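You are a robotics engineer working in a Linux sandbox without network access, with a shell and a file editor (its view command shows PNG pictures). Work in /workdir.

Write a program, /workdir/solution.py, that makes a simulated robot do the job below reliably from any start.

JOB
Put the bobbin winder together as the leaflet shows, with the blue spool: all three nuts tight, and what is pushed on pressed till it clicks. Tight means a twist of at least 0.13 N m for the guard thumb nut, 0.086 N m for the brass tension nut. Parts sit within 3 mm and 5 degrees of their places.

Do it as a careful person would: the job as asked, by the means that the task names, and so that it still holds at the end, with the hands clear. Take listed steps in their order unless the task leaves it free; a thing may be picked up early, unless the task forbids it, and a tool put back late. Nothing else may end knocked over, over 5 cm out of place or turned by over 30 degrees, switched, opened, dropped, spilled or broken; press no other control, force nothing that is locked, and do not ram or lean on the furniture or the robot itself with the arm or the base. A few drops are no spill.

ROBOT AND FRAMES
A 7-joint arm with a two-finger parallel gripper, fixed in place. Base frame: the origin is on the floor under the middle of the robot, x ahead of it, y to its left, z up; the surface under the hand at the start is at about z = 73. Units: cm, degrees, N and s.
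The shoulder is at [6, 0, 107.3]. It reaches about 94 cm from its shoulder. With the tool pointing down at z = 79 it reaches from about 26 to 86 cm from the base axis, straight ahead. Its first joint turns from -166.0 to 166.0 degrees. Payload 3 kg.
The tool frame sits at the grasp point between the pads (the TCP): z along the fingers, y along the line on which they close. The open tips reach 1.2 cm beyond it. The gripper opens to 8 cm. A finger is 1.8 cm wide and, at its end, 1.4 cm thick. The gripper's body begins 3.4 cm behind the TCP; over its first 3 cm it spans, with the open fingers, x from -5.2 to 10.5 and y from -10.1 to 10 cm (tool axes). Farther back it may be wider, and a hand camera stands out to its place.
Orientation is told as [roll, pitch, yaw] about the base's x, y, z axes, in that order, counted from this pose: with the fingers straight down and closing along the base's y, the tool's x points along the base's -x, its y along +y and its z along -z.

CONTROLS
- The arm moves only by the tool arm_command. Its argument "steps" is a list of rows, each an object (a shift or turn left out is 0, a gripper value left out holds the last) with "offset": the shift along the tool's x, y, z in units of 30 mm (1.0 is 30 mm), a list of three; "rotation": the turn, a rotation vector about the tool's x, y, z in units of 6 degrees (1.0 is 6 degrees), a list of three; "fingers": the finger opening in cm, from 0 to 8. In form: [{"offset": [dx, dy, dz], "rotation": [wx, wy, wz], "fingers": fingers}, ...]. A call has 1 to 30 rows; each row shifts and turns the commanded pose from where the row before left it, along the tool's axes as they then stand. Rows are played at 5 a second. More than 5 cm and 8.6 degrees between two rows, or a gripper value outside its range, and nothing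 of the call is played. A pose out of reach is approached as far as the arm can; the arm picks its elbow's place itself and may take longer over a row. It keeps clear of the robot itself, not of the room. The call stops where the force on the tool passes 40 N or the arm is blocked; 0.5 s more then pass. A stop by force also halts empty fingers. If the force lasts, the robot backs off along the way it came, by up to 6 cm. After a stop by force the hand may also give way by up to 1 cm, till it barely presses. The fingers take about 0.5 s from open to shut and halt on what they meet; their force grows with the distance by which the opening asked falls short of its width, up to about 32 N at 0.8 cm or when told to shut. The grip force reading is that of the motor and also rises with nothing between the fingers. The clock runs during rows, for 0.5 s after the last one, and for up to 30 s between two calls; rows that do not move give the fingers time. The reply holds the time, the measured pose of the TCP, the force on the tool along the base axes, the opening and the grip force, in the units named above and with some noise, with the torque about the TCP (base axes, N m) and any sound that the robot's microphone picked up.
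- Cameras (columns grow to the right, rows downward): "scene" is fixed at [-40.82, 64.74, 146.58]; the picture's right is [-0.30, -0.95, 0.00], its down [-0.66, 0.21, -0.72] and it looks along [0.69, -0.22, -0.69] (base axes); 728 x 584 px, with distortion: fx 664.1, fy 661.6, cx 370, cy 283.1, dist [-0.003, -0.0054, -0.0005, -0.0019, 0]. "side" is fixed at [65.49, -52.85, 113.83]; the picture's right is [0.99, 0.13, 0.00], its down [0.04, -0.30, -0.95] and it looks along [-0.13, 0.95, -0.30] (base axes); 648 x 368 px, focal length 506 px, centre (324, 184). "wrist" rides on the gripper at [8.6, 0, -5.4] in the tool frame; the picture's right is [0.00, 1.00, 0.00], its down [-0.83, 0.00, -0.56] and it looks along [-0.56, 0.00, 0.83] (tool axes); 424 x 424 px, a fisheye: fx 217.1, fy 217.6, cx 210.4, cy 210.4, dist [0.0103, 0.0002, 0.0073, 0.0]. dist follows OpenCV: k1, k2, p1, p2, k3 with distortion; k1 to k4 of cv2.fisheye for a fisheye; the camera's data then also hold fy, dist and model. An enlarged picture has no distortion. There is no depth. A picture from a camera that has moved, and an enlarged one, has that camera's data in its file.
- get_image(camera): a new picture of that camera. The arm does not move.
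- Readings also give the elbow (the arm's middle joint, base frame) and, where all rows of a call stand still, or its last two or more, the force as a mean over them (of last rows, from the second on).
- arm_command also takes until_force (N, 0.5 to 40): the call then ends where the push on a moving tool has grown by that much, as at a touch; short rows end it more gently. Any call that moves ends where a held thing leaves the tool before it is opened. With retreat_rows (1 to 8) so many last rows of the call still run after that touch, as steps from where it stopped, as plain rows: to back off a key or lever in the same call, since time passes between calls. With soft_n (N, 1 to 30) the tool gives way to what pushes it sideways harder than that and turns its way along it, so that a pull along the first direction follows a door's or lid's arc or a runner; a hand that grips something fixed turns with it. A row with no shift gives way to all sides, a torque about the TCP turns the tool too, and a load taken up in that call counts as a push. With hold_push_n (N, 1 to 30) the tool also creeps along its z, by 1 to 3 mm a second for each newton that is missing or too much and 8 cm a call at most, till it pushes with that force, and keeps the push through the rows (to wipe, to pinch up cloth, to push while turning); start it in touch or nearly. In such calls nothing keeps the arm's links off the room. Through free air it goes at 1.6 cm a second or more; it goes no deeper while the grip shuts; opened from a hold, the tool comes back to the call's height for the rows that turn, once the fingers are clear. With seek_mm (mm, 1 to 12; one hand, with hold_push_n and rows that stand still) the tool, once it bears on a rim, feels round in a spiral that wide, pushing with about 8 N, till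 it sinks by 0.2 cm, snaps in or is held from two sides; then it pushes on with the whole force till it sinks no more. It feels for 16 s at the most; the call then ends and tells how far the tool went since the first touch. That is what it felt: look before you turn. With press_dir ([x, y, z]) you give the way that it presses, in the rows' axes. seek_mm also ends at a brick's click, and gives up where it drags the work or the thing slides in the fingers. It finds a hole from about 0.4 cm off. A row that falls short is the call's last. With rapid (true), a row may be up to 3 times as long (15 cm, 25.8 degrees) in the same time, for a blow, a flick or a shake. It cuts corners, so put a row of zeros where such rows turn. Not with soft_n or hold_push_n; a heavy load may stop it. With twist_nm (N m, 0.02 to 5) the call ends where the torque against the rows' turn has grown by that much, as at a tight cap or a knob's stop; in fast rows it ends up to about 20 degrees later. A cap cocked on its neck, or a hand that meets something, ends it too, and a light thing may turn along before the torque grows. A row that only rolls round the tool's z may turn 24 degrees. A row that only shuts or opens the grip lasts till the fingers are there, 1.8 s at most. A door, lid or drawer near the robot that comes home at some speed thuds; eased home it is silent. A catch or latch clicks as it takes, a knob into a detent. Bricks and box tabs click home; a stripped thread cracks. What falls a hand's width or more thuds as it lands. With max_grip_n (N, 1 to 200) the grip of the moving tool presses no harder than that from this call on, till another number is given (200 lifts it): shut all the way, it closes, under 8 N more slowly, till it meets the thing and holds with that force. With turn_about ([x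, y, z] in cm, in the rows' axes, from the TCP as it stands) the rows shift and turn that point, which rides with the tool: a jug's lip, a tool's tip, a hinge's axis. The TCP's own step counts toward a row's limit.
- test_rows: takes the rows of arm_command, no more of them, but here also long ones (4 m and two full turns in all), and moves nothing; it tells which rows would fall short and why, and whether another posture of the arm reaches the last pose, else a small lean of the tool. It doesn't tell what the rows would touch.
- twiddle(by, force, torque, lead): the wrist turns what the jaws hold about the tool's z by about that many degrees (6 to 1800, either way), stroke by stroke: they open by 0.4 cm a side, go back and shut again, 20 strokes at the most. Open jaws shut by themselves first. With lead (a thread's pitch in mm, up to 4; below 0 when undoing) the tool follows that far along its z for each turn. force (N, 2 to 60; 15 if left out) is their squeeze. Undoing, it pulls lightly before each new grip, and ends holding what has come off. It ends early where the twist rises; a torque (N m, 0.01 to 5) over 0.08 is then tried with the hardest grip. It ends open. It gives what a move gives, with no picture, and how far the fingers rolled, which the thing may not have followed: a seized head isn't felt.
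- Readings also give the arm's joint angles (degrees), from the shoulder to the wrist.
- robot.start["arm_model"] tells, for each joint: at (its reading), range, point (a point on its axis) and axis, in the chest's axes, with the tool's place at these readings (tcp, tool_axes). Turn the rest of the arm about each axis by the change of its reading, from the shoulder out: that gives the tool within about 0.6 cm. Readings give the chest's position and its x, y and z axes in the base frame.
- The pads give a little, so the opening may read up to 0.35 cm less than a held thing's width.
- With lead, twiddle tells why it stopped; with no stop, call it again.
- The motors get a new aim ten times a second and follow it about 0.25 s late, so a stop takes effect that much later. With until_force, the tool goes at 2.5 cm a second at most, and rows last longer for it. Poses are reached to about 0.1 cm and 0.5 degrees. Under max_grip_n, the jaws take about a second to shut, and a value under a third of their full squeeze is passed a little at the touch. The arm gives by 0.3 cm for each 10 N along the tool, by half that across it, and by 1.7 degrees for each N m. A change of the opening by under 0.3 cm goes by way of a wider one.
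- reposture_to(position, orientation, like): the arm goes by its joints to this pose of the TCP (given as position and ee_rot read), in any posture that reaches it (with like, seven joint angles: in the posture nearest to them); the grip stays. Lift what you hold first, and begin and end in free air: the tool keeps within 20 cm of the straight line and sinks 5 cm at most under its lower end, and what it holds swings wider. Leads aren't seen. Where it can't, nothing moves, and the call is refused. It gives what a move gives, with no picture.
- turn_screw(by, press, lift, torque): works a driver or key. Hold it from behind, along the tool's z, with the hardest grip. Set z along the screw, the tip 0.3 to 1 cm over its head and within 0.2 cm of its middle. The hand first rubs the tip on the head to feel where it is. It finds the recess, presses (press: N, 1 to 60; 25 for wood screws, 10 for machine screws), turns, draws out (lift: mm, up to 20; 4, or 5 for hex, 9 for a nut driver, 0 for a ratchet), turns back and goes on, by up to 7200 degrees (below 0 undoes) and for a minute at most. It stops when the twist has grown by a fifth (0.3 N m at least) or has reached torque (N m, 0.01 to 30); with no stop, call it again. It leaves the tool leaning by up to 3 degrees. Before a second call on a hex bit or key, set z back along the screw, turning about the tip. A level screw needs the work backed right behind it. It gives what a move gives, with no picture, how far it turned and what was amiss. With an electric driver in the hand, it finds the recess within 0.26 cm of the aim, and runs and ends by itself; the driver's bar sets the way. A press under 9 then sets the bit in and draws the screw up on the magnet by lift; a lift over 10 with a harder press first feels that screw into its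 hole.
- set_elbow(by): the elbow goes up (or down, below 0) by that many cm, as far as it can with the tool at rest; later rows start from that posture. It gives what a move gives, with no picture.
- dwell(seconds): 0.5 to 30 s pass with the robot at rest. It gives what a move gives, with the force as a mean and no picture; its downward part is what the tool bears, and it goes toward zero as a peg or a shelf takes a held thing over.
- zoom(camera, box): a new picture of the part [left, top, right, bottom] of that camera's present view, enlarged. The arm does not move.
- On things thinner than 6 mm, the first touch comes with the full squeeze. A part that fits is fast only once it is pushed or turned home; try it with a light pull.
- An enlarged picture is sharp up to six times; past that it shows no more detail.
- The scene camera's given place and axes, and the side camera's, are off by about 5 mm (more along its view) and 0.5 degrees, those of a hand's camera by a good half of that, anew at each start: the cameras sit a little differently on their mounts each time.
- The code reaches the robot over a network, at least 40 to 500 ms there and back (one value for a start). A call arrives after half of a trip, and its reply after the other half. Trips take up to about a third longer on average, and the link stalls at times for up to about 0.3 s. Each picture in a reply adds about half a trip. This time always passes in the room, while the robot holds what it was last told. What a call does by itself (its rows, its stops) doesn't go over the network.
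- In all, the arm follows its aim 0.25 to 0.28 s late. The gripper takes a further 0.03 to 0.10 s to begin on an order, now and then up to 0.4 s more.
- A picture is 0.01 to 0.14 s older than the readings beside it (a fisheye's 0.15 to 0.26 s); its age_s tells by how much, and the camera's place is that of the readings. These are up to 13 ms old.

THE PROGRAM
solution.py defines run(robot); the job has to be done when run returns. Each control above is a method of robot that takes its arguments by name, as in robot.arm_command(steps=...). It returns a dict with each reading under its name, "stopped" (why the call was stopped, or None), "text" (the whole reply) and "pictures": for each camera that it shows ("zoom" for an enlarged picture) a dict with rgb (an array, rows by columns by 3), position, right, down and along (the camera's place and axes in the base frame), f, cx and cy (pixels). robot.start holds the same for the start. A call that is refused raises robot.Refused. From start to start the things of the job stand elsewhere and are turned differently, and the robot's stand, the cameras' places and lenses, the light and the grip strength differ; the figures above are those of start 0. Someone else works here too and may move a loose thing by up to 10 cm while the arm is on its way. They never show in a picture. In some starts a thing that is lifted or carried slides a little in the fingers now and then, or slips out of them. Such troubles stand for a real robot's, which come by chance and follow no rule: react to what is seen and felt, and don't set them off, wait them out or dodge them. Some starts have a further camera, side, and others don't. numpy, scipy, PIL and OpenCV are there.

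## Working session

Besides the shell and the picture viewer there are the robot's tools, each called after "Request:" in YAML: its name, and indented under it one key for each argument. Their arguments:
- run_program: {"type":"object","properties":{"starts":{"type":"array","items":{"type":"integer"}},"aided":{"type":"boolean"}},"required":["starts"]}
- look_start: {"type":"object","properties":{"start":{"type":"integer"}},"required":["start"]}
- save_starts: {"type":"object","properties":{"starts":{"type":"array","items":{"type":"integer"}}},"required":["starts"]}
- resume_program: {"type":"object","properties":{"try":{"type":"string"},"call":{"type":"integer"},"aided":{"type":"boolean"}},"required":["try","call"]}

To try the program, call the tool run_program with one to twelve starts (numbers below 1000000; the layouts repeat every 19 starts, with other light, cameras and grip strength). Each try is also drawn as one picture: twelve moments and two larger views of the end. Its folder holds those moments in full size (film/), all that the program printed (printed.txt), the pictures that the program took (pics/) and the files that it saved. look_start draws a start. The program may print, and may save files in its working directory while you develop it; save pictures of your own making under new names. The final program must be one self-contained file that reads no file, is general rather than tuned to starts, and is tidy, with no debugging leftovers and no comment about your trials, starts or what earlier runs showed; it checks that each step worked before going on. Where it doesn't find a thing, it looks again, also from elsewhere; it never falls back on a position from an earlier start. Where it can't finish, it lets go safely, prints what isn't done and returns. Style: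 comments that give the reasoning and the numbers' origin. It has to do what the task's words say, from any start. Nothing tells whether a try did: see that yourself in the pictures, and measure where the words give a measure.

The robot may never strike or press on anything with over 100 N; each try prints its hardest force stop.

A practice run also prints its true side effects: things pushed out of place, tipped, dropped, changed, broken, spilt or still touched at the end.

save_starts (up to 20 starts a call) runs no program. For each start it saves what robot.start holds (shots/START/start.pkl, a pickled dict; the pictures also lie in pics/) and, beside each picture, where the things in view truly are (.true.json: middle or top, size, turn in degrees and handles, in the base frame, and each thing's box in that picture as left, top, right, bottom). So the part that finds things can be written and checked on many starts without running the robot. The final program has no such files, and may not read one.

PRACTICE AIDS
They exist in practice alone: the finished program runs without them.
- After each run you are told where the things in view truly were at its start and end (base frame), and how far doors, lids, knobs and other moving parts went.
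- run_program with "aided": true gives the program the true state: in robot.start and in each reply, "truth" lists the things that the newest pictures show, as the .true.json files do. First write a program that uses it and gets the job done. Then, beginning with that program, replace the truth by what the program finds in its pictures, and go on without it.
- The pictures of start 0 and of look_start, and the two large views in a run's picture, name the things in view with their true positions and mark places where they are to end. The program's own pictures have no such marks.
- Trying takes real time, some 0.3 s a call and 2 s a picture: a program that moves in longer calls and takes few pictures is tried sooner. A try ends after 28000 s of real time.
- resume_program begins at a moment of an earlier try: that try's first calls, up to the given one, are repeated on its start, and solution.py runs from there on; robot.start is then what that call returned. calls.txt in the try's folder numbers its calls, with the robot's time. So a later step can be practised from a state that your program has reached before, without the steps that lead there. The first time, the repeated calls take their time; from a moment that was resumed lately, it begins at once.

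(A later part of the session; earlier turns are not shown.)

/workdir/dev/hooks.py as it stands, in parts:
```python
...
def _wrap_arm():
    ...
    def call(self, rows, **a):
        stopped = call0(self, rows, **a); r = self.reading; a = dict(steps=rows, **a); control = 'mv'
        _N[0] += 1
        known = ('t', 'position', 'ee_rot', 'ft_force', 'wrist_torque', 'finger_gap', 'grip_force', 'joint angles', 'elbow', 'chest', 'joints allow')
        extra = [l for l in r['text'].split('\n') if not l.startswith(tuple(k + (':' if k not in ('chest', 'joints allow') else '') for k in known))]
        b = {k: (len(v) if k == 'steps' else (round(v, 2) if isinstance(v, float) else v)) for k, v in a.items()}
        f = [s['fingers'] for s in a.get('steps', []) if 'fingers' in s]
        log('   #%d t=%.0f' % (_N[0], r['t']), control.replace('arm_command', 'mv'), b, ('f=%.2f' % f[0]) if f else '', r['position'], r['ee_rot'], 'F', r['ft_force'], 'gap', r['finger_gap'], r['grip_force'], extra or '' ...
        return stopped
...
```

```bash
cd /workdir; cat src/i_plans.py
```

```text
# ----------------------------------------------------------------------------------------------
# Choosing how to take a part and where to put it. Lower costs are better.
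# ----------------------------------------------------------------------------------------------

# `way` is the part's kind, or its rim. `yaw` is about the way the fingers close. `lean` counts from the part's
# axis, but from the vertical in a `rough` grip, which only serves to carry. Where room or reach is lacking,
# the guard is taken off its middle (`shift`), and any part with the pads' edge (`short`) or askew.
Grip = collections.namedtuple('Grip', 'way rough yaw lean shift short skew')
LEANS = (0, 15, 25, 35, 45, 53, 62)
STEEPEST = 56                       # tilted farther than this, the hand meets the table
HAND_ROOM = 0.3                     # the least that the hand keeps from anything
RELEASE = 0.8                       # how much wider than a part the fingers open to let it go


def bare_grip(thing, grip):
    """The tool's pose for a grip, without regard to what is in the way, and the part's width between the pads."""
    kind, pose, wish = grip.way, thing.pose, heading(grip.yaw)
    if kind.symmetry == 1:
        line = pose.R[:, 1]
    elif 12 < pose.tilt < 168:      # the hand is 20 cm wide, so only a level line leaves it room
        line = unit(cross(Z, pose.axis))
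    else:
        line = unit(wish - (wish @ pose.axis) * pose.axis)
    line = turn(Z * grip.skew) @ line * np.sign(line @ wish)
    up = Z if grip.rough else pose.axis
    down = unit((up @ line) * line - up)
    R = np.column_stack([cross(line, down), line, down]) @ turn(-Y * grip.lean)
    pivot, width, skew = pose((grip.shift, 0, kind.pivot)), kind.width, np.radians(abs(grip.skew))
    if kind.symmetry == 1:
        width = (width + 1.4 * np.sin(skew)) / np.cos(skew)
    elif skew:
        across = (pose(thing.shape.corners) - pivot) @ line
        pivot, width = pivot + line * (across.max() + across.min()) / 2, np.ptp(across)
    return Pose(pivot - (kind.tips + TIP - kind.pivot) * R[:, 2] - grip.short * unit(flat(R[:, 2])), R), width


def pad_cover(thing, grip, tool):
    """The length of the part that the pads cover; their edge may miss a round part's middle by a little."""
    low, high = grip.way.band
    line = tool.local(thing.pose([(grip.shift, 0, z) for z in np.linspace(low, high, 40)]))
    beyond = min(0.1 * grip.way.width, 0.3) * (grip.short > 0)
    covered = (np.abs(line[:, 0]) < 0.85 + beyond) & (line[:, 2] > TIP - PAD) & (line[:, 2] < TIP + beyond)
    return (high - low) * covered.mean()


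def take(room, thing, grip):
    """(cost, tool's pose, opening) of a grip raised till the fingertips are free, or None if it has no room."""
    options, (lowest, width) = [], bare_grip(thing, grip)
    for opening, cost in ((min(width + 1.6, 8.0), 0.0), (min(width + 0.9, 8.0), 0.5)):
        tool, fingers = lowest, np.vstack([finger_skin(round(gap, 1)) for gap in (opening, min(width + 0.5, 8.0))])
        for _ in range(6):
            lacking = 0.15 - room.clearance(tool(fingers), enough=0.15)
            if lacking < 0.03:
                break
            tool, cost = tool.shifted(Z * lacking), cost + lacking
        if lacking >= 0.03 or pad_cover(thing, grip, tool) < min(0.35, np.ptp(grip.way.band) / 2):
            continue
        hand = room.clearance(tool(HAND), enough=1.5)
        if hand >= HAND_ROOM and within_reach(tool, -0.2):
            beside = room.clearance(tool(fingers) + 0.6 * Z, [thing], 0.7)
            options.append((cost + (1.5 - hand) + 4 * (0.7 - beside), tool, opening))
    return min(options, key=lambda option: option[0], default=None)


def posture_cost(tool):
    """Grows with the tool's tilt, towards the ends of joint 7's range and at the end of the arm's reach."""
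    stretch, twist = posture(tool)
    twist = abs(twist - np.mean(TWIST_RANGE)) / (np.ptp(TWIST_RANGE) / 2)
    return angle_between(tool.axis, -Z) / 15 + twist ** 2 + 20 * max(0.0, twist - 1) + max(0.0, stretch - 70.8)


def cheapest_first(candidates, weigh):
    """Takes (cost so far, item) pairs and yields what `weigh` makes of the items, as (further cost, ...),
    cheapest first. An item is only weighed when it might be the next."""
    waiting = []
    for cost, item in [*sorted(candidates, key=lambda candidate: candidate[0]), (np.inf, None)]:
        waiting.sort(key=lambda entry: entry[0])
        while waiting and waiting[0][0] <= cost:
            yield waiting.pop(0)[1]
        weighed = item is not None and weigh(item)
        if weighed:
            waiting.append((cost + weighed[0], (item, *weighed[1:])))


def grips(room, thing, most_lean, rough, makeshift):
    """Yields (grip, tool's pose, opening) for the grips that have room, `makeshift` ones included or not."""
    pose, shifts, skews = thing.pose, [0], [0]
    if thing.kind.symmetry == 1:
        yaws, shifts, skews = pose.yaw + np.array([-90, 90]), (0, -2.5, 2.5, -5, 5), (0, -15, 15, -28, 28)
    elif 12 < pose.tilt < 168:
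        yaws, skews = bearing(pose.axis) + np.array([-90, 90]), (0, -20, 20, -40, 40, -60, 60, 90)
    else:
        yaws = np.arange(0, 360, 15)
    leans = {side * lean for lean in LEANS for side in (-1, 1) if lean <= most_lean}
    choices = itertools.product(thing.kind.ways if rough else [thing.kind], [rough], yaws, leans, shifts,
                                *(((0, 0.5), skews) if makeshift else ([0], [0])))
    tools = {grip: bare_grip(thing, grip)[0] for grip in itertools.starmap(Grip, choices)}
    return cheapest_first([(posture_cost(tool) + abs(grip.lean) / 30 * (not rough) + abs(grip.shift) / 3 + 4 * grip.short
                            + abs(grip.skew) / 8, grip) for grip, tool in tools.items()
                           if angle_between(tool.axis, -Z) < STEEPEST and within_reach(tool, -0.3)],
                          lambda grip: take(room, thing, grip))


def gripped(thing, grip, tool):
    """The part's pose in the tool's frame once the pads have centred and squared it. A round part is
    as good one way round as another, so its y is taken to run from pad to pad."""
    hold = tool.inverse() * thing.pose
    if grip.skew or grip.short:
        return hold
    pivot = hold((grip.shift, 0, grip.way.pivot))
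    hold = hold.turned(turn_vector(swing(hold.axis, hold.axis * (1, 0, 1))), pivot)
    if thing.kind.symmetry == 1:
        hold = hold.turned(turn_vector(swing(hold.R[:, 1], Y * np.sign(hold.R[1, 1]))), pivot)
    elif not thing.kind.symmetry:
        hold = Pose(hold.p, np.column_stack([cross(Y, hold.axis), Y, hold.axis]))
    return hold.shifted(-Y * pivot[1])


class Place:
    """Where a part is to be put. Its pose may be turned about the vertical by any of `yaws`, a dict of their
    costs. `depth` is how far it slides onto a pin or into a hole on the way down, or 0 on open ground, and
    `guide` is the shape and pose of what has that pin or hole."""

    def __init__(self, pose, yaws, depth=0.0, guide=None):
        self.pose, self.yaws, self.depth, self.guide = pose, yaws, depth, guide

    def turned(self, thing, yaw):
        return self.pose.turned((self.pose.axis if self.depth else Z) * yaw, self.pose(thing.shape.middle))


ANY_YAW = dict.fromkeys(range(0, 360, 15), 0.0)
CAMERA = np.array([8.6, 0.0, -5.4])


def placings(room, thing, hold, place):
    """Yields (yaw, tool's pose) for the turns of a place at which the part and the hand have room."""
    def weigh(yaw):
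        tool, pose = tools[yaw], place.turned(thing, yaw)
        hand = room.clearance(tool(HAND), [thing], 1.5)
        # On open ground it does no harm if the fingertips touch a little before the part.
        fingers = tool(finger_skin(round(thing.width + RELEASE, 1))) + Z * (0.0 if place.depth else 0.3)
        if hand < HAND_ROOM or room.clearance(fingers, [thing], 0.1) < 0.0:
            return None
        cost = (1.5 - hand) + 4 * (0.6 - room.clearance(fingers + 0.6 * Z, [thing], 0.6))
        if not place.depth:
            return (cost, tool) if room.vacant(pose(thing.shape.points), thing) else None
        eye, mouth = tool(CAMERA) + Z * (place.depth + 2.0), pose((0, 0, place.depth + 0.1))[None]
        return cost + 1.5 * any(shape.hides(at.local(mouth), at.local(eye), 0.3).any() for shape, at in room.solids([thing])
                                if shape.distance(at.local(mouth)) > 0.5), tool

    tools = {yaw: place.turned(thing, yaw) * hold.inverse() for yaw in place.yaws}
    return cheapest_first([(place.yaws[yaw] + posture_cost(tool), yaw) for yaw, tool in tools.items()
                           if (place.depth or angle_between(tool.axis, -Z) < STEEPEST) and within_reach(tool)
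                           and within_reach(tool.shifted(Z * (place.depth + 4)))], weigh)


def seat(room, step):
    """A step's place. One on another part goes by where that part was seen to be."""
    pose, guide = step.seat, (BODY_TOP, room.body)
    if step.on:
        base = room.base(step)
        pose, guide = base.pose * Pose(Z * (step.seat.p[2] + step.short - base.pose.p[2])), (base.shape, room.body * base.pose)
    yaws = dict.fromkeys(range(0, 360, 360 // step.kind.symmetry), 0.0) if step.kind.symmetry else ANY_YAW
    return Place(room.body * pose, yaws, step.depth, guide)


def open_spots(room, thing, count=10):
    """Level spots well within reach with room all round, the nearest first and none close to another."""
    spots = room.table([(x, y, 0) for x in np.arange(-54, 55, 2) for y in np.arange(-20, 21, 2)])
    around = np.vstack([circle(0, 0, 0, r, 0.8)[0] for r in np.linspace(0.5, min(thing.shape.size + 1.5, 4.0), 4)])
    chosen = []
    for spot in sorted(spots, key=lambda spot: norm(flat(spot - thing.middle)) + abs(radius(spot) - 60)):
        spot = flat(spot) + Z * room.ground(spot)
        if 45 < radius(spot) < 72 and all(norm(spot - other) > 4.5 for other in chosen) and room.vacant(spot + around, thing):
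            chosen.append(spot)
            if len(chosen) == count:
                break
    return chosen


def upright_rests(room, thing, step):
    """Places where a part can stand while the hand takes a better grip."""
    if thing.shape in SPIGOTS:
        holes = [perch for perch in room.perches(thing.kind)
                 if all(norm(other.pose.p - perch.p) > 2.0 for other in room.loose if other is not thing and not other.lost)]
        places = [Place(room.body * step.seat, ANY_YAW, step.depth, (BODY_TOP, room.body))]
        places += [Place(hole, ANY_YAW, step.depth, (SOCKET, hole.shifted(-Z * SOCKET_FLOOR))) for hole in holes]
        return [place for place in places if radius(place.pose.p) < 77]
    # Set down at the twist that it will have on the body, a guard can be taken with any grip that serves there.
    twist = room.body.yaw - azimuth(room.body.p)
    yaws = {yaw: abs(wrap(yaw)) / 40 for yaw in ANY_YAW} if thing.kind.symmetry else ANY_YAW
    return [Place(standing(spot, azimuth(spot) + twist), yaws) for spot in open_spots(room, thing)]


def lying(shape, R, spot):
    """The pose at which a shape that is turned by R touches the ground over a spot."""
    pose = Pose((0, 0, 0), R)
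    return pose.shifted(spot - flat(pose(shape.middle)) - Z * shape.lowest(pose))


def righting_tilts(thing):
    """Tilts from which a fallen part topples nearer to upright than it is, with 12 degrees to spare; the best first."""
    if thing.kind.symmetry or thing.shape in SPIGOTS:
        return []
    rests, tilts = toppling(thing.shape), []
    for rest in resting_tilts(thing.shape):
        if rest < thing.pose.tilt - 30:
            limit = np.flatnonzero(rests == rest)[-1] - 12
            tilts += [(rest + limit) / 2, limit]
    return tilts


def tilted_rests(room, thing, tilt):
    """Places for a part at a tilt about the line between the pads."""
    return [Place(lying(thing.shape, turn(Y * side * tilt), spot), ANY_YAW)
            for spot in open_spots(room, thing, 4) for side in (-1, 1)]


def nearer_rests(room, thing):
    """Places for a part just as it lies. With its top towards the robot, the hand can best lean over it."""
    return [Place(lying(thing.shape, turn(Z * (azimuth(spot) + 180 - bearing(thing.pose.axis))) @ thing.pose.R, spot),
                  {yaw: abs(wrap(yaw)) / 20 * (45 < thing.pose.tilt < 168) for yaw in ANY_YAW})
            for spot in open_spots(room, thing)]


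# The part's pose (one that is alike at both ends may be seen the other way up), how it is taken, where it
# goes (None for its seat) and the tool's pose there.
Move = collections.namedtuple('Move', 'pose grip tool place there')


@contextlib.contextmanager
def supposing(thing, pose):
    """Plans as if a thing were elsewhere."""
    known, thing.pose = thing.pose, pose
    try:
        yield
    finally:
        thing.pose = known


def best_move(room, thing, step, regripped, approve, carry=True):
    """The best approved way to get a part nearer to its seat, or None: straight there; else to stand somewhere
    for a better grip; else to be turned over; else to be carried to where one of these will work."""
    poses = [thing.pose]
    if thing.either_way:
        poses.append(thing.flipped())
        poses = sorted((pose for pose in poses if pose.tilt < 110), key=lambda pose: pose.axis @ heading(azimuth(pose.p)))

    @functools.cache
    def leads_on(place, yaw):
        pose = place.turned(thing, yaw)
        same = norm(pose(thing.shape.middle) - thing.middle) < 3.0 and angle_between(pose.axis, thing.pose.axis) < 20
        if same or leads_on.cache_info().currsize > 12:     # each of these looks ahead takes seconds
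            return False
        with supposing(thing, pose):
            return best_move(room, thing, step, True, lambda move: True, False) is not None

    def first(find_places, most_lean, rough=False, carrying=False):
        for pose in poses:
            with supposing(thing, pose):
                places, hopeless = None, set()
                for grip, tool, _ in grips(room, thing, most_lean, rough, carrying):
                    places = find_places() if places is None else places
                    hold = tool.inverse() * pose if carrying else gripped(thing, grip, tool)
                    thing.width = bare_grip(thing, grip)[1]
                    for place in places:
                        # What a lean allows at a place doesn't depend on the side from which a round part was taken.
                        alike = place, grip.way, round(bearing(hold.axis[[0, 2]]) / 4)
                        if alike in hopeless and not carrying and not thing.kind.symmetry:
                            continue
                        yaw, there = next((found for found in itertools.islice(placings(room, thing, hold, place), 4)
                                           if not carrying or leads_on(place, found[0])), (None, None))
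                        if there is None:
                            hopeless.add(alike)
                            continue
                        if carrying:    # the place is told by the hold as the pads leave it, and only one yaw leads on
                            place = Place(there * gripped(thing, grip, tool), {0: 0.0, -15: 5.0, 15: 5.0})
                        move = Move(pose, grip, tool, place, there)
                        if approve(move):
                            return move
        return None

    # The tilt of a small, squat part in the fingers is hard to see, so it should be known from the start.
    if poses[0].tilt < (4 if thing.shape.squat and not thing.kind.symmetry else 12):
        move = first(lambda: [seat(room, step)], 45 if regripped else 15)
        if move:
            return move._replace(place=None)
    move = first(lambda: upright_rests(room, thing, step), 62)
    with supposing(thing, poses[0]):
        tilts = righting_tilts(thing)
    for tilt in tilts:
        move = move or first(lambda: tilted_rests(room, thing, tilt), 53, rough=True)
    return move or (first(lambda: nearer_rests(room, thing), 53, rough=True, carrying=True) if carry else None)


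def nudges(room, thing):
    """Yields the tool's poses at the start and the end of pushes with shut fingers that slide a part to
    where it can be taken."""
    shape, fingers = thing.shape, finger_skin(0.0)
    points, floor = thing.pose(shape.corners) + 0.25 * Z, shape.lowest(thing.pose)
    touching = min(room.clearance(points, [thing]), 0.0) - 0.05

    def behind(way, yaw, lean, aside):
        tool = hand_pose(thing.middle + aside * cross(Z, way), yaw, lean)
        tool = tool.shifted(Z * (floor + 0.15 - tool(fingers)[:, 2].min()) - flat(TIP * tool.axis))
        while shape.distance(thing.pose.local(tool(fingers))).min() < 0.4:
            tool = tool.shifted(-0.2 * way)
        return tool

    def weigh(shift):
        way, shares = unit(shift), np.linspace(0, 1, int(norm(shift)) + 2)
        if any(room.clearance(points + s * shift, [thing], 0.1) < touching for s in shares):
            return None
        tools = [behind(way, bearing(way) + yaw, lean, aside)
                 for yaw in range(0, 360, 90) for lean in (0, -25, 25, -35, 45) for aside in (0, -0.6, 0.6)]
        for tool in sorted(tools, key=posture_cost):
            path = [tool.shifted(s * shift) for s in shares]
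            if all(within_reach(pose, -0.2) and room.clearance(pose(fingers), [thing], 0.1) >= 0.1
                   and room.clearance(pose(HAND), [thing], HAND_ROOM) >= HAND_ROOM for pose in path):
                end = thing.middle + shift
                with supposing(thing, thing.pose.shifted(shift + Z * (room.ground(end) - room.ground(thing.middle)))):
                    return next(grips(room, thing, 53, True, False), None) and (posture_cost(tool), path[0], path[-1])
        return None

    shifts = [length * heading(room.body.yaw + a) for length in (4, 7, 11) for a in range(0, 360, 15)]
    costs = [(norm(shift) / 4 + max(0.0, radius(end) - 65) / 3 + 3 * (room.ground(end) < floor - 1.0), shift)
             for shift in shifts for end in [thing.middle + shift] if room.on_table(end, 6.0)]
    return (found[1:] for found in cheapest_first(costs, weigh))
```

```bash
cd /workdir; cat dev/digest.py; python3 dev/digest.py 023_start35 | cut -c1-230 | head -150
```

```text
import sys,re,glob,numpy as np
def nums(s): return [float(x) for x in re.findall(r'-?\d+\.?\d*(?:e-?\d+)?',s)]
for d in sorted(glob.glob('/workdir/runs/%s*'%sys.argv[1])):
    L=open(d+'/log.txt').read().split('\n');print('==',d.split('/')[-1]);step='';out=[];last=''
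    def say(t):
        global last
        print('  ',('[%s]'%step) if step!=last else '   ',t[:230]);last=step
    for l in L:
        w=l.split(' ')[0];n=nums(l)
        if 'STUCK injected' in l or 'THREAD injected' in l: pass
        elif w=='STEP': step=' '.join(l.split(' t ')[0].split(' ')[1:])
        elif w in('STUCK','THREAD','RECOGNISE','NOTE'): say(l)
        elif w=='REVIEW' and 'None' not in l and n[-1]<.3: say(l)
        elif w=='MOVE' and not l.endswith('None'): say(re.sub(r'np\.\w+|\.\d{3,}','',l))
        elif w=='TIGHTEN' and (np.median(n[-3:])<.17 or len(n)>12 or max(n)>.36): say(l)
        elif w=='MEASURE' and (n[-1]<.5 or np.linalg.norm(n[-4:-1])>.35): say(l)
        elif w=='HOLD' and (n[-1]<.55 or np.linalg.norm(n[-7:-4])>.25 or np.linalg.norm(n[-4:-1])>3.5): say(l)
        elif w=='GUIDE' and (n[-2]<.4 or n[-1]<25 or np.linalg.norm(n[:3])>.15): say(l)
        elif w=='BODY' and (n[-2]<.5 or n[-1]<150 or np.linalg.norm(n[:3])>.2 or abs(n[3])>.4): say(l)
        elif w=='SEAT' and (n[-1]<.6 or abs(n[-3])>.13 or np.linalg.norm(n[-5:-3])>.2): say(l)
        elif l.startswith('   #'):
            if 'seek_mm' in l: say('SEEK '+l[l.rfind('gap'):])
            elif 'test False' in l: pass
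            elif re.search(r'left the tool|leaves|thud|crack|pop|blocked|40 N|short|slip',l): say(l.split('mv')[0].strip()+' '+l[l.find('F ['):])
    print('   end:',step,'|',[l for l in L if l.startswith('   #') and 't=' in l][-1].split('mv')[0].strip(),open(d+'/printed.txt').read()[-400:].strip() if glob.glob(d+'/printed.txt') else 'RUNNING')
== 023_start35
   [0 drive wheel call 83] NOTE injected drop drive wheel [38.61 43.83 85.28] body frame [6.1  2.98 7.97] gap 0.0
       NOTE close drive wheel [38.59 43.92 79.07] tilt 14.1 yaw -52.8 [0.19, 0.09]
       MOVE drive wheel [43.05 50.09 75.64] tilt 128.4 yaw -59.0 r 62.3 (0.0, 1.0) (True, (-238), 15, 0, 0, 0) [50.36 47.33 75.28] tilt 62.0 yaw 0.0
       STUCK the drive wheel cannot be brought to its place as it is held
       MOVE drive wheel [43.56 52.94 75.66] tilt 128.6 yaw 14.5 r 64.91 (0.0, 1.0) (True, (-165), 0, 0, 0, -20) [45.28 52.77 75.65] tilt 128.6 yaw -36.6
       MOVE drive wheel [45.37 52.65 75.56] tilt 127.4 yaw -35.9 r 65.74 (0.0, 1.0) (True, (-35), -15, 0, 0, 0) [46.69 47.33 75.56] tilt 87.5 yaw 0.0
       MEASURE drive wheel [45.22 52.63 75.55] tilt 127.4 yaw -24.2 moved [-0.16 -0.02 -0.01] 0.39
       RECOGNISE 0.6 [44.84 52.53 75.63] tilt 127.1 yaw -35.7
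       MOVE drive wheel [48.52 45.57 75.44] tilt 89.8 yaw 164.7 r 62.33 (0.0, 1.0) (True, (164), -25, 0, 0, 0) [60.39 43.16 74.38] tilt 31.0 yaw 0.0
   [2 wheel guard call 271] #282 t=598 F [0.7, -0.1, 0.3] gap 5.77 21.0 ['mean force: [-0.5, -0.39, 1.47]', 'stops so far: 1, the hardest at 40 N', 'stopped in row 1: the force on the tool passed its limit at 40 N (the readings ar
       #283 t=600 F [-0.2, 0.2, 0.0] gap 5.8 2.9 ['stops so far: 1, the hardest at 40 N']
       #285 t=605 F [0.8, -1.2, 0.2] gap 5.8 3.4 ['mean force: [0.19, -0.15, -0.39]', 'stops so far: 1, the hardest at 40 N']
       BODY [0.1  0.01 0.  ] -0.07 0.35 180
       #287 t=607 F [0.7, 0.4, -0.4] gap 5.8 3.0 ['mean force: [-0.32, 0.19, -0.19]', 'stops so far: 1, the hardest at 40 N']
       GUIDE [ 0.01 -0.02  0.  ] 0.39 237
       #290 t=608 F [-0.6, 0.2, -0.6] gap 5.8 3.3 ['stops so far: 1, the hardest at 40 N']
       #291 t=610 F [0.4, -0.1, -0.9] gap 5.8 2.6 ['mean force: [0.3, 0.2, -0.2]', 'stops so far: 1, the hardest at 40 N']
       #292 t=611 F [-0.2, 0.4, 0.0] gap 5.8 2.5 ['mean force: [0.11, 0.23, -0.33]', 'stops so far: 1, the hardest at 40 N']
       #293 t=615 F [1.0, -0.8, 0.4] gap 5.8 3.5 ['stops so far: 1, the hardest at 40 N', "stopped in row 18: the force on the tool changed by as much as was asked; the commanded pose now lies on the row's line, as far along as th
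       #294 t=617 F [-0.3, -0.7, 3.3] gap 5.78 3.0 ['mean force: [-0.53, -0.7, 2.76]', 'stops so far: 1, the hardest at 40 N']
       #295 t=618 F [-0.1, 0.3, -0.1] gap 6.83 0.2 ['mean force: [-0.04, -0.08, 0.75]', 'stops so far: 1, the hardest at 40 N']
       #296 t=622 F [-0.7, 0.2, -0.5] gap 6.83 0.1 ['mean force: [-0.05, 0.08, -0.19]', 'stops so far: 1, the hardest at 40 N']
       SEAT wheel guard [-0.04 -0.05  1.31] 0.33 0.46
       STUCK the wheel guard is not down on its seat
       #298 t=623 F [0.2, 0.2, -0.2] gap 6.83 0.2 ['mean force: [-0.18, 0.09, -0.03]', 'stops so far: 1, the hardest at 40 N']
       #301 t=630 F [0.1, -1.3, -0.5] gap 7.4 0.1 ['mean force: [-0.17, 0.1, 0.17]', 'stops so far: 1, the hardest at 40 N']
       #302 t=631 F [0.5, 0.2, -0.6] gap 7.4 0.1 ['mean force: [0.01, -0.13, -0.08]', 'stops so far: 1, the hardest at 40 N']
       MEASURE wheel guard [38.22 45.14 78.7 ] tilt 11.4 yaw -53.5 moved [0.3  0.34 0.08] 0.51
       #304 t=633 F [0.7, -0.2, 0.5] gap 7.4 0.1 ['stops so far: 1, the hardest at 40 N']
       #305 t=636 F [0.2, 0.1, 0.0] gap 7.4 0.1 ['mean force: [-0.04, -0.39, -0.12]', 'stops so far: 1, the hardest at 40 N']
       MEASURE wheel guard [38.18 45.14 78.72] tilt 9.5 yaw -53.8 moved [-0.03 -0.    0.02] 0.41
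       RECOGNISE 0.54 [38.18 44.96 78.6 ] tilt 12.1 yaw 124.2
       #307 t=641 F [-1.0, 0.2, -0.3] gap 7.4 0.0 ['stops so far: 1, the hardest at 40 N']
       #308 t=643 F [0.6, 0.4, 0.3] gap 7.4 0.0 ['stops so far: 1, the hardest at 40 N']
       #309 t=645 F [-0.4, -0.6, 0.0] gap 7.4 0.0 ['stops so far: 1, the hardest at 40 N']
       #310 t=647 F [0.3, 0.2, 0.8] gap 5.99 21.1 ['mean force: [-0.2, -0.12, -0.1]', 'stops so far: 1, the hardest at 40 N']
       #311 t=648 F [0.4, 0.3, -0.4] gap 5.99 20.8 ['stops so far: 1, the hardest at 40 N']
       #313 t=656 F [0.0, -0.3, -1.6] gap 5.99 21.7 ['mean force: [-0.13, 0.03, -0.36]', 'stops so far: 1, the hardest at 40 N']
       #314 t=657 F [-0.1, 0.6, -0.5] gap 5.99 21.2 ['mean force: [0.05, -0.19, -0.31]', 'stops so far: 1, the hardest at 40 N']
       BODY [-0.   -0.01  0.  ] 1.31 0.42 175
       #316 t=659 F [0.3, 0.5, -0.1] gap 5.99 21.0 ['mean force: [0.1, -0.11, -0.22]', 'stops so far: 1, the hardest at 40 N']
       GUIDE [ 0.02 -0.    0.  ] 0.38 246
       HOLD wheel guard [-0.21  0.03  0.2 ] [ 7.31 -1.63  0.01] 0.46
       THREAD the wheel guard sits otherwise in the fingers than it should
       #320 t=666 F [0.0, -0.4, 0.4] gap 5.99 20.6 ['mean force: [0.11, -0.08, -0.43]', 'stops so far: 1, the hardest at 40 N']
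       #321 t=667 F [0.5, -0.2, -0.3] gap 5.99 21.1 ['mean force: [-0.03, 0.07, -0.47]', 'stops so far: 1, the hardest at 40 N']
       BODY [ 0.04 -0.06 -0.  ] 0.04 0.37 87
       #323 t=669 F [0.8, -0.3, -0.8] gap 5.99 20.9 ['mean force: [0.08, 0.11, -0.47]', 'stops so far: 1, the hardest at 40 N']
       GUIDE [0.03 0.02 0.  ] 0.37 107
       HOLD wheel guard [ 0.29  0.03 -0.48] [-10.06 -18.92  -2.73] 0.46
       THREAD the wheel guard sits otherwise in the fingers than it should
       THREAD the wheel guard cannot be brought to its place as it is held
       STUCK the wheel guard cannot be brought to its place as it is held
       #326 t=671 F [-0.6, -0.5, -1.2] gap 5.99 20.5 ['mean force: [-0.01, 0.06, -0.29]', 'stops so far: 1, the hardest at 40 N']
       #328 t=678 F [-0.6, 0.5, -0.2] gap 5.99 21.0 ['mean force: [0.27, 0.04, -0.93]', 'stops so far: 1, the hardest at 40 N']
       #329 t=679 F [-0.6, -0.5, -0.4] gap 5.99 20.3 ['stops so far: 1, the hardest at 40 N']
       #330 t=679 F [-0.6, -1.0, -1.1] gap 5.99 20.9 ['stops so far: 1, the hardest at 40 N']
       #331 t=681 F [-0.7, 0.3, 0.2] gap 5.99 21.4 ['stops so far: 1, the hardest at 40 N']
       #332 t=684 F [-0.7, -0.3, 0.2] gap 6.02 20.6 ['stops so far: 1, the hardest at 40 N', "stopped in row 9: the force on the tool changed by as much as was asked; the commanded pose now lies on the row's line, as far along as 
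       #333 t=685 F [0.4, -0.8, -0.4] gap 7.0 0.1 ['mean force: [0.0, 0.08, -0.17]', 'stops so far: 1, the hardest at 40 N']
       #334 t=687 F [-0.5, -1.1, 0.0] gap 7.0 0.0 ['stops so far: 1, the hardest at 40 N']
       #335 t=692 F [-0.1, 0.9, -0.2] gap 7.98 0.1 ['mean force: [-0.12, -0.13, 0.03]', 'stops so far: 1, the hardest at 40 N']
       #337 t=698 F [-0.1, -1.0, 0.2] gap 7.98 0.1 ['mean force: [0.18, 0.14, -0.15]', 'stops so far: 1, the hardest at 40 N']
       #339 t=704 F [-0.3, -0.9, -0.3] gap 7.98 0.2 ['mean force: [0.06, 0.33, -0.22]', 'stops so far: 1, the hardest at 40 N']
       MOVE wheel guard [43.68 56.65 73.11] tilt 0.4 yaw 145.0 r 68.04 (0.0, 1.9) (True, (235), 0, 5, 0, 28) [57.21 30.41 73.93] tilt 0.4 yaw 120.0
       #343 t=719 F [0.2, 0.0, 0.1] gap 7.98 0.1 ['mean force: [0.08, 0.0, -0.03]', 'stops so far: 1, the hardest at 40 N']
       MEASURE wheel guard [43.59 56.63 73.11] tilt 0.0 yaw 144.9 moved [-0.09 -0.02  0.  ] 0.41
       RECOGNISE 0.72 [43.3  56.82 73.12] tilt 0.5 yaw 144.9
       #345 t=722 F [-0.6, -0.3, 0.3] gap 7.98 0.0 ['stops so far: 1, the hardest at 40 N']
       #346 t=725 F [-0.3, -0.4, -0.3] gap 7.98 0.2 ['mean force: [0.13, -0.15, -0.23]', 'stops so far: 1, the hardest at 40 N']
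       #348 t=726 F [-1.0, -1.1, 0.3] gap 7.98 0.0 ['stops so far: 1, the hardest at 40 N']
       #349 t=728 F [1.1, -0.5, 0.2] gap 7.98 0.0 ['stops so far: 1, the hardest at 40 N']
       #350 t=730 F [-0.1, 0.6, -0.4] gap 7.98 0.0 ['stops so far: 1, the hardest at 40 N']
       #351 t=731 F [-0.3, 0.8, -0.2] gap 6.59 20.6 ['mean force: [-0.21, -0.03, -0.07]', 'stops so far: 1, the hardest at 40 N']
       #352 t=732 F [0.9, 0.5, -0.4] gap 6.58 20.6 ['stops so far: 1, the hardest at 40 N']
       #354 t=737 F [0.3, -0.5, -0.4] gap 6.58 20.4 ['mean force: [0.25, 0.34, -1.03]', 'stops so far: 1, the hardest at 40 N']
       #355 t=738 F [-0.5, -0.1, -1.6] gap 6.58 20.7 ['stops so far: 1, the hardest at 40 N']
       #356 t=739 F [0.3, 0.1, -0.3] gap 6.58 20.5 ['stops so far: 1, the hardest at 40 N']
       #357 t=741 F [0.5, 0.1, 0.5] gap 6.57 20.6 ['stops so far: 1, the hardest at 40 N', "stopped in row 7: the force on the tool changed by as much as was asked; the commanded pose now lies on the row's line, as far along as th
       #358 t=742 F [0.5, 0.5, -0.8] gap 7.98 0.1 ['mean force: [-0.03, -0.2, -0.13]', 'stops so far: 1, the hardest at 40 N']
       #359 t=745 F [-0.4, 0.4, -0.7] gap 7.98 0.1 ['stops so far: 1, the hardest at 40 N']
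       #360 t=751 F [-0.8, 0.0, 0.3] gap 7.98 0.1 ['mean force: [-0.13, 0.04, -0.06]', 'stops so far: 1, the hardest at 40 N']
       #362 t=756 F [0.9, 0.4, 0.0] gap 7.98 0.1 ['mean force: [0.5, -0.2, -0.31]', 'stops so far: 1, the hardest at 40 N']
       #364 t=762 F [0.1, 0.3, 0.4] gap 7.98 0.0 ['mean force: [-0.1, -0.09, 0.02]', 'stops so far: 1, the hardest at 40 N']
       #366 t=770 F [-0.1, -0.4, 0.7] gap 7.98 0.1 ['mean force: [0.03, -0.17, -0.09]', 'stops so far: 1, the hardest at 40 N']
       #370 t=778 F [0.2, -0.2, -0.2] gap 7.38 0.1 ['mean force: [-0.3, 0.01, -0.16]', 'stops so far: 1, the hardest at 40 N']
       MEASURE wheel guard [56.79 32.17 73.91] tilt 0.0 yaw -58.5 moved [-1.22  1.99  0.  ] 0.61
       STUCK the wheel guard lies otherwise than it seemed to
       #372 t=779 F [0.5, 0.4, -1.2] gap 7.38 0.0 ['mean force: [-0.04, 0.06, 0.19]', 'stops so far: 1, the hardest at 40 N']
       #375 t=782 F [-0.5, -0.1, -0.2] gap 7.38 0.0 ['mean force: [-0.18, 0.1, -0.18]', 'stops so far: 1, the hardest at 40 N']
       MEASURE wheel guard [57.83 30.5  73.91] tilt 0.0 yaw 121.4 moved [ 1.04 -1.67  0.  ] 0.93
       STUCK the wheel guard lies otherwise than it seemed to
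       #377 t=784 F [-0.5, -0.1, 0.1] gap 7.38 0.0 ['mean force: [-0.09, 0.11, 0.03]', 'stops so far: 1, the hardest at 40 N']
       #380 t=787 F [0.1, 0.5, 0.0] gap 7.38 0.0 ['mean force: [0.09, -0.15, -0.03]', 'stops so far: 1, the hardest at 40 N']
       #382 t=788 F [0.0, -0.2, -0.7] gap 7.38 0.1 ['stops so far: 1, the hardest at 40 N']
       #383 t=792 F [-0.1, 0.3, 0.1] gap 7.38 0.1 ['mean force: [0.1, 0.17, -0.07]', 'stops so far: 1, the hardest at 40 N']
       #385 t=793 F [-0.5, -0.4, 1.3] gap 7.38 0.0 ['stops so far: 1, the hardest at 40 N']
       #386 t=795 F [-0.3, 0.5, 1.1] gap 7.38 0.0 ['stops so far: 1, the hardest at 40 N']
       #387 t=796 F [0.3, 0.2, 0.8] gap 7.38 0.2 ['stops so far: 1, the hardest at 40 N']
       #388 t=797 F [-0.4, 0.4, -0.5] gap 5.76 20.9 ['mean force: [-0.28, -0.21, 0.13]', 'stops so far: 1, the hardest at 40 N']
       #389 t=799 F [0.4, 0.6, -0.2] gap 5.76 20.9 ['stops so far: 1, the hardest at 40 N']
       #391 t=806 F [-0.4, 0.7, -0.9] gap 5.76 21.1 ['mean force: [0.31, 0.01, -0.17]', 'stops so far: 1, the hardest at 40 N']
       #392 t=807 F [0.2, -0.2, 0.1] gap 5.76 21.5 ['mean force: [-0.44, -0.19, -0.63]', 'stops so far: 1, the hardest at 40 N']
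       BODY [ 0.07 -0.07  0.  ] -0.98 0.41 187
       #394 t=809 F [-0.5, -0.8, -1.1] gap 5.76 21.0 ['mean force: [0.19, 0.04, -0.65]', 'stops so far: 1, the hardest at 40 N']
       GUIDE [-0.01  0.    0.  ] 0.36 247
       #397 t=810 F [-0.2, 0.3, -0.1] gap 5.76 20.7 ['stops so far: 1, the hardest at 40 N']
       #398 t=812 F [-0.3, -0.1, -0.9] gap 5.76 21.3 ['mean force: [0.15, 0.04, -0.42]', 'stops so far: 1, the hardest at 40 N']
       #399 t=813 F [-0.4, 0.8, -0.4] gap 5.76 20.5 ['mean force: [-0.1, 0.07, -0.69]', 'stops so far: 1, the hardest at 40 N']
       #400 t=817 F [0.5, -0.2, 0.0] gap 5.76 21.0 ['stops so far: 1, the hardest at 40 N', "stopped in row 18: the force on the tool changed by as much as was asked; the commanded pose now lies on the row's line, as far along as 
       #401 t=820 F [0.0, -0.5, 2.6] gap 5.76 21.3 ['mean force: [-0.73, -1.01, 3.42]', 'stops so far: 1, the hardest at 40 N']
       #402 t=821 F [0.3, -0.2, -0.1] gap 6.77 0.0 ['mean force: [-0.25, -0.06, 0.39]', 'stops so far: 1, the hardest at 40 N']
       #403 t=824 F [0.9, 0.4, 0.3] gap 6.77 0.0 ['mean force: [-0.13, -0.14, 0.13]', 'stops so far: 1, the hardest at 40 N']
       SEAT wheel guard [-0.    0.01  1.7 ] 0.96 0.39
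       STUCK the wheel guard is not on its pin
       #405 t=826 F [0.7, 0.2, -0.2] gap 6.77 0.1 ['mean force: [-0.17, 0.16, -0.19]', 'stops so far: 1, the hardest at 40 N']
       #406 t=831 F [0.2, -0.3, 0.3] gap 7.98 0.0 ['mean force: [0.09, 0.01, -0.03]', 'stops so far: 1, the hardest at 40 N']
       #408 t=836 F [0.1, -0.5, -0.1] gap 7.98 0.0 ['mean force: [-0.01, -0.09, 0.01]', 'stops so far: 1, the hardest at 40 N']
       NOTE close wheel guard [38.12 44.78 77.88] tilt 2.0 yaw -55.0 [0.47, 0.24]
       #410 t=842 F [0.3, -0.1, 0.1] gap 7.98 0.0 ['mean force: [-0.09, 0.0, -0.01]', 'stops so far: 1, the hardest at 40 N']
       #412 t=848 F [0.0, -0.3, 0.8] gap 7.98 0.0 ['mean force: [-0.06, 0.11, 0.28]', 'stops so far: 1, the hardest at 40 N']
       #414 t=854 F [-0.5, 0.4, 0.3] gap 7.98 0.1 ['mean force: [0.18, 0.03, -0.09]', 'stops so far: 1, the hardest at 40 N']
       #416 t=872 F [-0.2, -0.1, 0.0] gap 7.98 0.0 ['mean force: [-0.24, 0.26, -0.01]', 'stops so far: 1, the hardest at 40 N']
       #418 t=884 F [0.2, 0.2, 0.5] gap 7.98 0.1 ['mean force: [0.02, 0.22, -0.17]', 'stops so far: 1, the hardest at 40 N']
       #420 t=889 F [0.3, 0.4, -0.5] gap 7.98 0.0 ['mean force: [-0.23, -0.19, 0.0]', 'stops so far: 1, the hardest at 40 N']
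       #424 t=896 F [0.5, 0.2, -0.3] gap 7.39 0.0 ['mean force: [0.15, 0.06, 0.14]', 'stops so far: 1, the hardest at 40 N']
       MEASURE wheel guard [39.04 43.99 77.31] tilt 0.0 yaw 122.7 moved [ 0.6  -1.08 -0.04] 0.48
       STUCK the wheel guard lies otherwise than it seemed to
       #426 t=897 F [0.1, -0.4, 0.5] gap 7.39 0.1 ['mean force: [0.01, 0.05, 0.12]', 'stops so far: 1, the hardest at 40 N']
       #429 t=901 F [0.3, -0.3, 0.0] gap 7.39 0.1 ['mean force: [0.16, -0.19, 0.16]', 'stops so far: 1, the hardest at 40 N']
       MEASURE wheel guard [39.01 43.98 77.31] tilt 0.0 yaw 122.7 moved [-0.03 -0.01  0.  ] 0.43
       RECOGNISE 0.82 [37.79 44.99 78.55] tilt 21.5 yaw -57.3
       STUCK the wheel guard lies otherwise than it seemed to
       #431 t=906 F [-0.7, 0.2, -0.3] gap 7.39 0.1 ['mean force: [-0.11, -0.05, 0.06]', 'stops so far: 1, the hardest at 40 N']
       MOVE wheel guard [37.79 44.99 78.55] tilt 21.5 yaw -57.3 r 55.09 (0.0, 1.9) (False, (-147), 0, -2.5, 0, 0) [57.22 30.41 73.91] tilt 0.0 yaw -83.1
       #434 t=910 F [0.2, -0.3, 0.6] gap 7.39 0.0 ['mean force: [0.13, -0.03, 0.13]', 'stops so far: 1, the hardest at 40 N']
       #436 t=911 F [-0.6, 0.3, 1.0] gap 7.39 0.0 ['stops so far: 1, the hardest at 40 N']
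       #437 t=915 F [-0.2, 0.5, 0.7] gap 7.39 0.0 ['mean force: [-0.02, 0.06, 0.27]', 'stops so far: 1, the hardest at 40 N']
       #439 t=916 F [0.8, -0.2, 0.3] gap 7.39 0.1 ['stops so far: 1, the hardest at 40 N']
       #440 t=918 F [-0.5, -0.1, 0.0] gap 7.39 0.0 ['stops so far: 1, the hardest at 40 N']
       #441 t=920 F [1.0, 0.1, -0.6] gap 7.39 0.1 ['stops so far: 1, the hardest at 40 N']
       #442 t=921 F [-0.3, 0.3, 0.4] gap 5.76 20.5 ['mean force: [-0.21, -0.05, -0.08]', 'stops so far: 1, the hardest at 40 N']
       #443 t=923 F [-0.1, 0.1, -1.2] gap 5.76 20.8 ['stops so far: 1, the hardest at 40 N']
       #445 t=927 F [0.0, 0.1, 0.0] gap 5.76 21.2 ['mean force: [0.09, -0.02, -0.74]', 'stops so far: 1, the hardest at 40 N']
       #447 t=928 F [0.2, 0.5, -1.0] gap 5.76 20.4 ['stops so far: 1, the hardest at 40 N']
       #448 t=930 F [0.4, -0.4, -0.7] gap 5.76 21.5 ['stops so far: 1, the hardest at 40 N']
       #449 t=932 F [-0.1, -1.1, 0.7] gap 5.76 20.6 ['stops so far: 1, the hardest at 40 N', "stopped in row 7: the force on the tool changed by as much as was asked; the commanded pose now lies on the row's line, as far along as 
       #450 t=933 F [1.5, -1.0, -0.1] gap 6.79 0.1 ['mean force: [-0.28, 0.02, 0.01]', 'stops so far: 1, the hardest at 40 N']
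       #451 t=935 F [-0.4, -0.2, -0.6] gap 6.79 0.1 ['stops so far: 1, the hardest at 40 N']Traceback (most recent call last):
  File "/workdir/dev/digest.py", line 15, in <module>
    elif w=='TIGHTEN' and (np.median(n[-3:])<.17 or len(n)>12 or max(n)>.36): say(l)
                                                                              ~~~^^^
  File "/workdir/dev/digest.py", line 7, in say
    print('  ',('[%s]'%step) if step!=last else '   ',t[:230]);last=step
    ~~~~~^^^^^^^^^^^^^^^^^^^^^^^^^^^^^^^^^^^^^^^^^^^^^^^^^^^^^
BrokenPipeError: [Errno 32] Broken pipe
```

```bash
cd /workdir; sed -i 's/blocked|40 N|short|slip/blocked|passed its limit|falls short|slip/' dev/digest.py; sed -i "s/known = ('t', /known = ('stops so far', 't', /" dev/hooks.py; sed -n '/^STEP 2 /,$p' runs/023_start35/log.txt | head -30 | cut -c1-330; grep -E "^(CAL|BODY|GUIDE)" runs/023_start35/log.txt | head -12
```

```text
STEP 2 wheel guard call 271 t 582.1 cpu 120.93
   #272 test True [56.66 30.65 75.31]
   #273 test True [37.88 44.8  78.81]
MOVE wheel guard [56.64 30.65 73.81] tilt 0.8 yaw 26.1 r 59.2 (0.0, 1.9) (False, np.float64(116.13436044217954), 0, 0, 0, 0) None
   #274 t=588 mv {'steps': 24} f=7.40 [56.7, 30.83, 85.25] [0.7, 0.6, 26.2] F [1.0, -0.1, -0.1] gap 7.45 0.0 ['mean force: [0.24, -0.11, -0.17]']
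   #275 look pick [56.65 30.65 74.76] 8.0
MEASURE wheel guard [56.67 30.61 73.91] tilt 0.0 yaw 26.1 moved [ 0.03 -0.04  0.1 ] 0.87
   #276 t=589 mv {'steps': 1} f=7.40 [56.69, 30.72, 85.23] [0.1, 0.1, 26.2] F [0.2, 0.7, 0.2] gap 7.45 0.0 
   #277 t=593 mv {'steps': 8, 'until_force': 6.0}  [56.61, 30.47, 79.96] [0.1, 0.1, 26.2] F [-0.2, -0.2, 0.3] gap 7.45 0.1 ['mean force: [0.34, 0.05, -0.13]']
   #278 look pick [56.67 30.61 74.86] 8.0
MEASURE wheel guard [56.7  30.61 73.91] tilt 0.0 yaw 26.1 moved [ 0.03 -0.   -0.  ] 0.93
   #279 t=594 mv {'steps': 1} f=7.40 [56.61, 30.47, 79.96] [0.1, 0.1, 26.2] F [0.5, -0.2, 0.2] gap 7.45 0.1 
   #280 t=596 mv {'steps': 4, 'until_force': 6.0}  [56.67, 30.56, 76.95] [-0.1, -0.1, 25.9] F [-0.7, 0.9, -0.2] gap 7.45 0.1 
   #281 t=597 mv {'steps': 5, 'until_force': 6.0}  [56.77, 30.59, 75.4] [-0.1, -0.1, 25.9] F [-0.3, -0.9, 0.2] gap 7.45 0.1 
   #282 t=598 mv {'steps': 2} f=0.00 [56.76, 30.58, 75.42] [-0.1, -0.1, 25.9] F [0.7, -0.1, 0.3] gap 5.77 21.0 ['mean force: [-0.5, -0.39, 1.47]', 'stops so far: 1, the hardest at 40 N', 'stopped in row 1: the force on the tool passed its limit at 40 N (the readings are from after the stop); the commanded pose is now the measure
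GRIP wheel guard 5.77 5.8 21.0 miss [ 0.07 -0.02 -0.01] [-0.01 -0.01  0.02]
   #283 t=600 mv {'steps': 4, 'until_force': 15.0}  [56.75, 30.54, 78.5] [-0.1, -0.1, 25.9] F [-0.2, 0.2, 0.0] gap 5.8 2.9 ['stops so far: 1, the hardest at 40 N']
   #284 test True [37.91 44.76 78.8 ]
   #285 t=605 mv {'steps': 21}  [38.02, 44.79, 85.93] [0.0, 0.0, -53.6] F [0.8, -1.2, 0.2] gap 5.8 3.4 ['mean force: [0.19, -0.15, -0.39]', 'stops so far: 1, the hardest at 40 N']
   #286 look body [37.88 44.8  77.31] 9.0
BODY [0.1  0.01 0.  ] -0.07 0.35 180
   #287 t=607 mv {'steps': 5, 'until_force': 6.0}  [38.02, 44.79, 85.93] [0.0, 0.0, -53.6] F [0.7, 0.4, -0.4] gap 5.8 3.0 ['mean force: [-0.32, 0.19, -0.19]', 'stops so far: 1, the hardest at 40 N']
   #288 look guide [37.97 44.81 80.91] 7.0
GUIDE [ 0.01 -0.02  0.  ] 0.39 237
   #289 look hold [37.98 44.84 85.4 ] 7.6
HOLD wheel guard [-0.07 -0.19  0.09] [-0.65  0.19  0.  ] 0.8
   #290 t=608 mv {'steps': 1}  [38.1, 44.89, 85.89] [-0.4, -0.4, -53.6] F [-0.6, 0.2, -0.6] gap 5.8 3.3 ['stops so far: 1, the hardest at 40 N']
   #291 t=610 mv {'steps': 4, 'until_force': 6.0}  [38.13, 44.88, 83.9] [-0.3, -0.4, -53.6] F [0.4, -0.1, -0.9] gap 5.8 2.6 ['mean force: [0.3, 0.2, -0.2]', 'stops so far: 1, the hardest at 40 N']
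   #292 t=611 mv {'steps': 3, 'until_force': 6.0}  [38.15, 44.85, 83.36] [-0.1, -0.1, -53.7] F [-0.2, 0.4, 0.0] gap 5.8 2.5 ['mean force: [0.11, 0.23, -0.33]', 'stops so far: 1, the hardest at 40 N']
MISS [-0.   -0.03  0.1 ]
CAL [32.59 46.96 77.31] -53.53 (0.5124972836817872, 6207) [-0.02  0.02 -0.05] [ 0.59  0.11 -0.11]
BODY [-0.07  0.15  0.  ] -0.06 0.72 493
GUIDE [ 0.   -0.02  0.  ] 0.64 93
BODY [-0.09  0.02 -0.  ] 0.03 0.76 744
GUIDE [-0.05  0.04  0.  ] 0.54 73
BODY [0.1  0.01 0.  ] -0.07 0.35 180
GUIDE [ 0.01 -0.02  0.  ] 0.39 237
BODY [-0.   -0.01  0.  ] 1.31 0.42 175
GUIDE [ 0.02 -0.    0.  ] 0.38 246
BODY [ 0.04 -0.06 -0.  ] 0.04 0.37 87
GUIDE [0.03 0.02 0.  ] 0.37 107
BODY [ 0.07 -0.07  0.  ] -0.98 0.41 187
```

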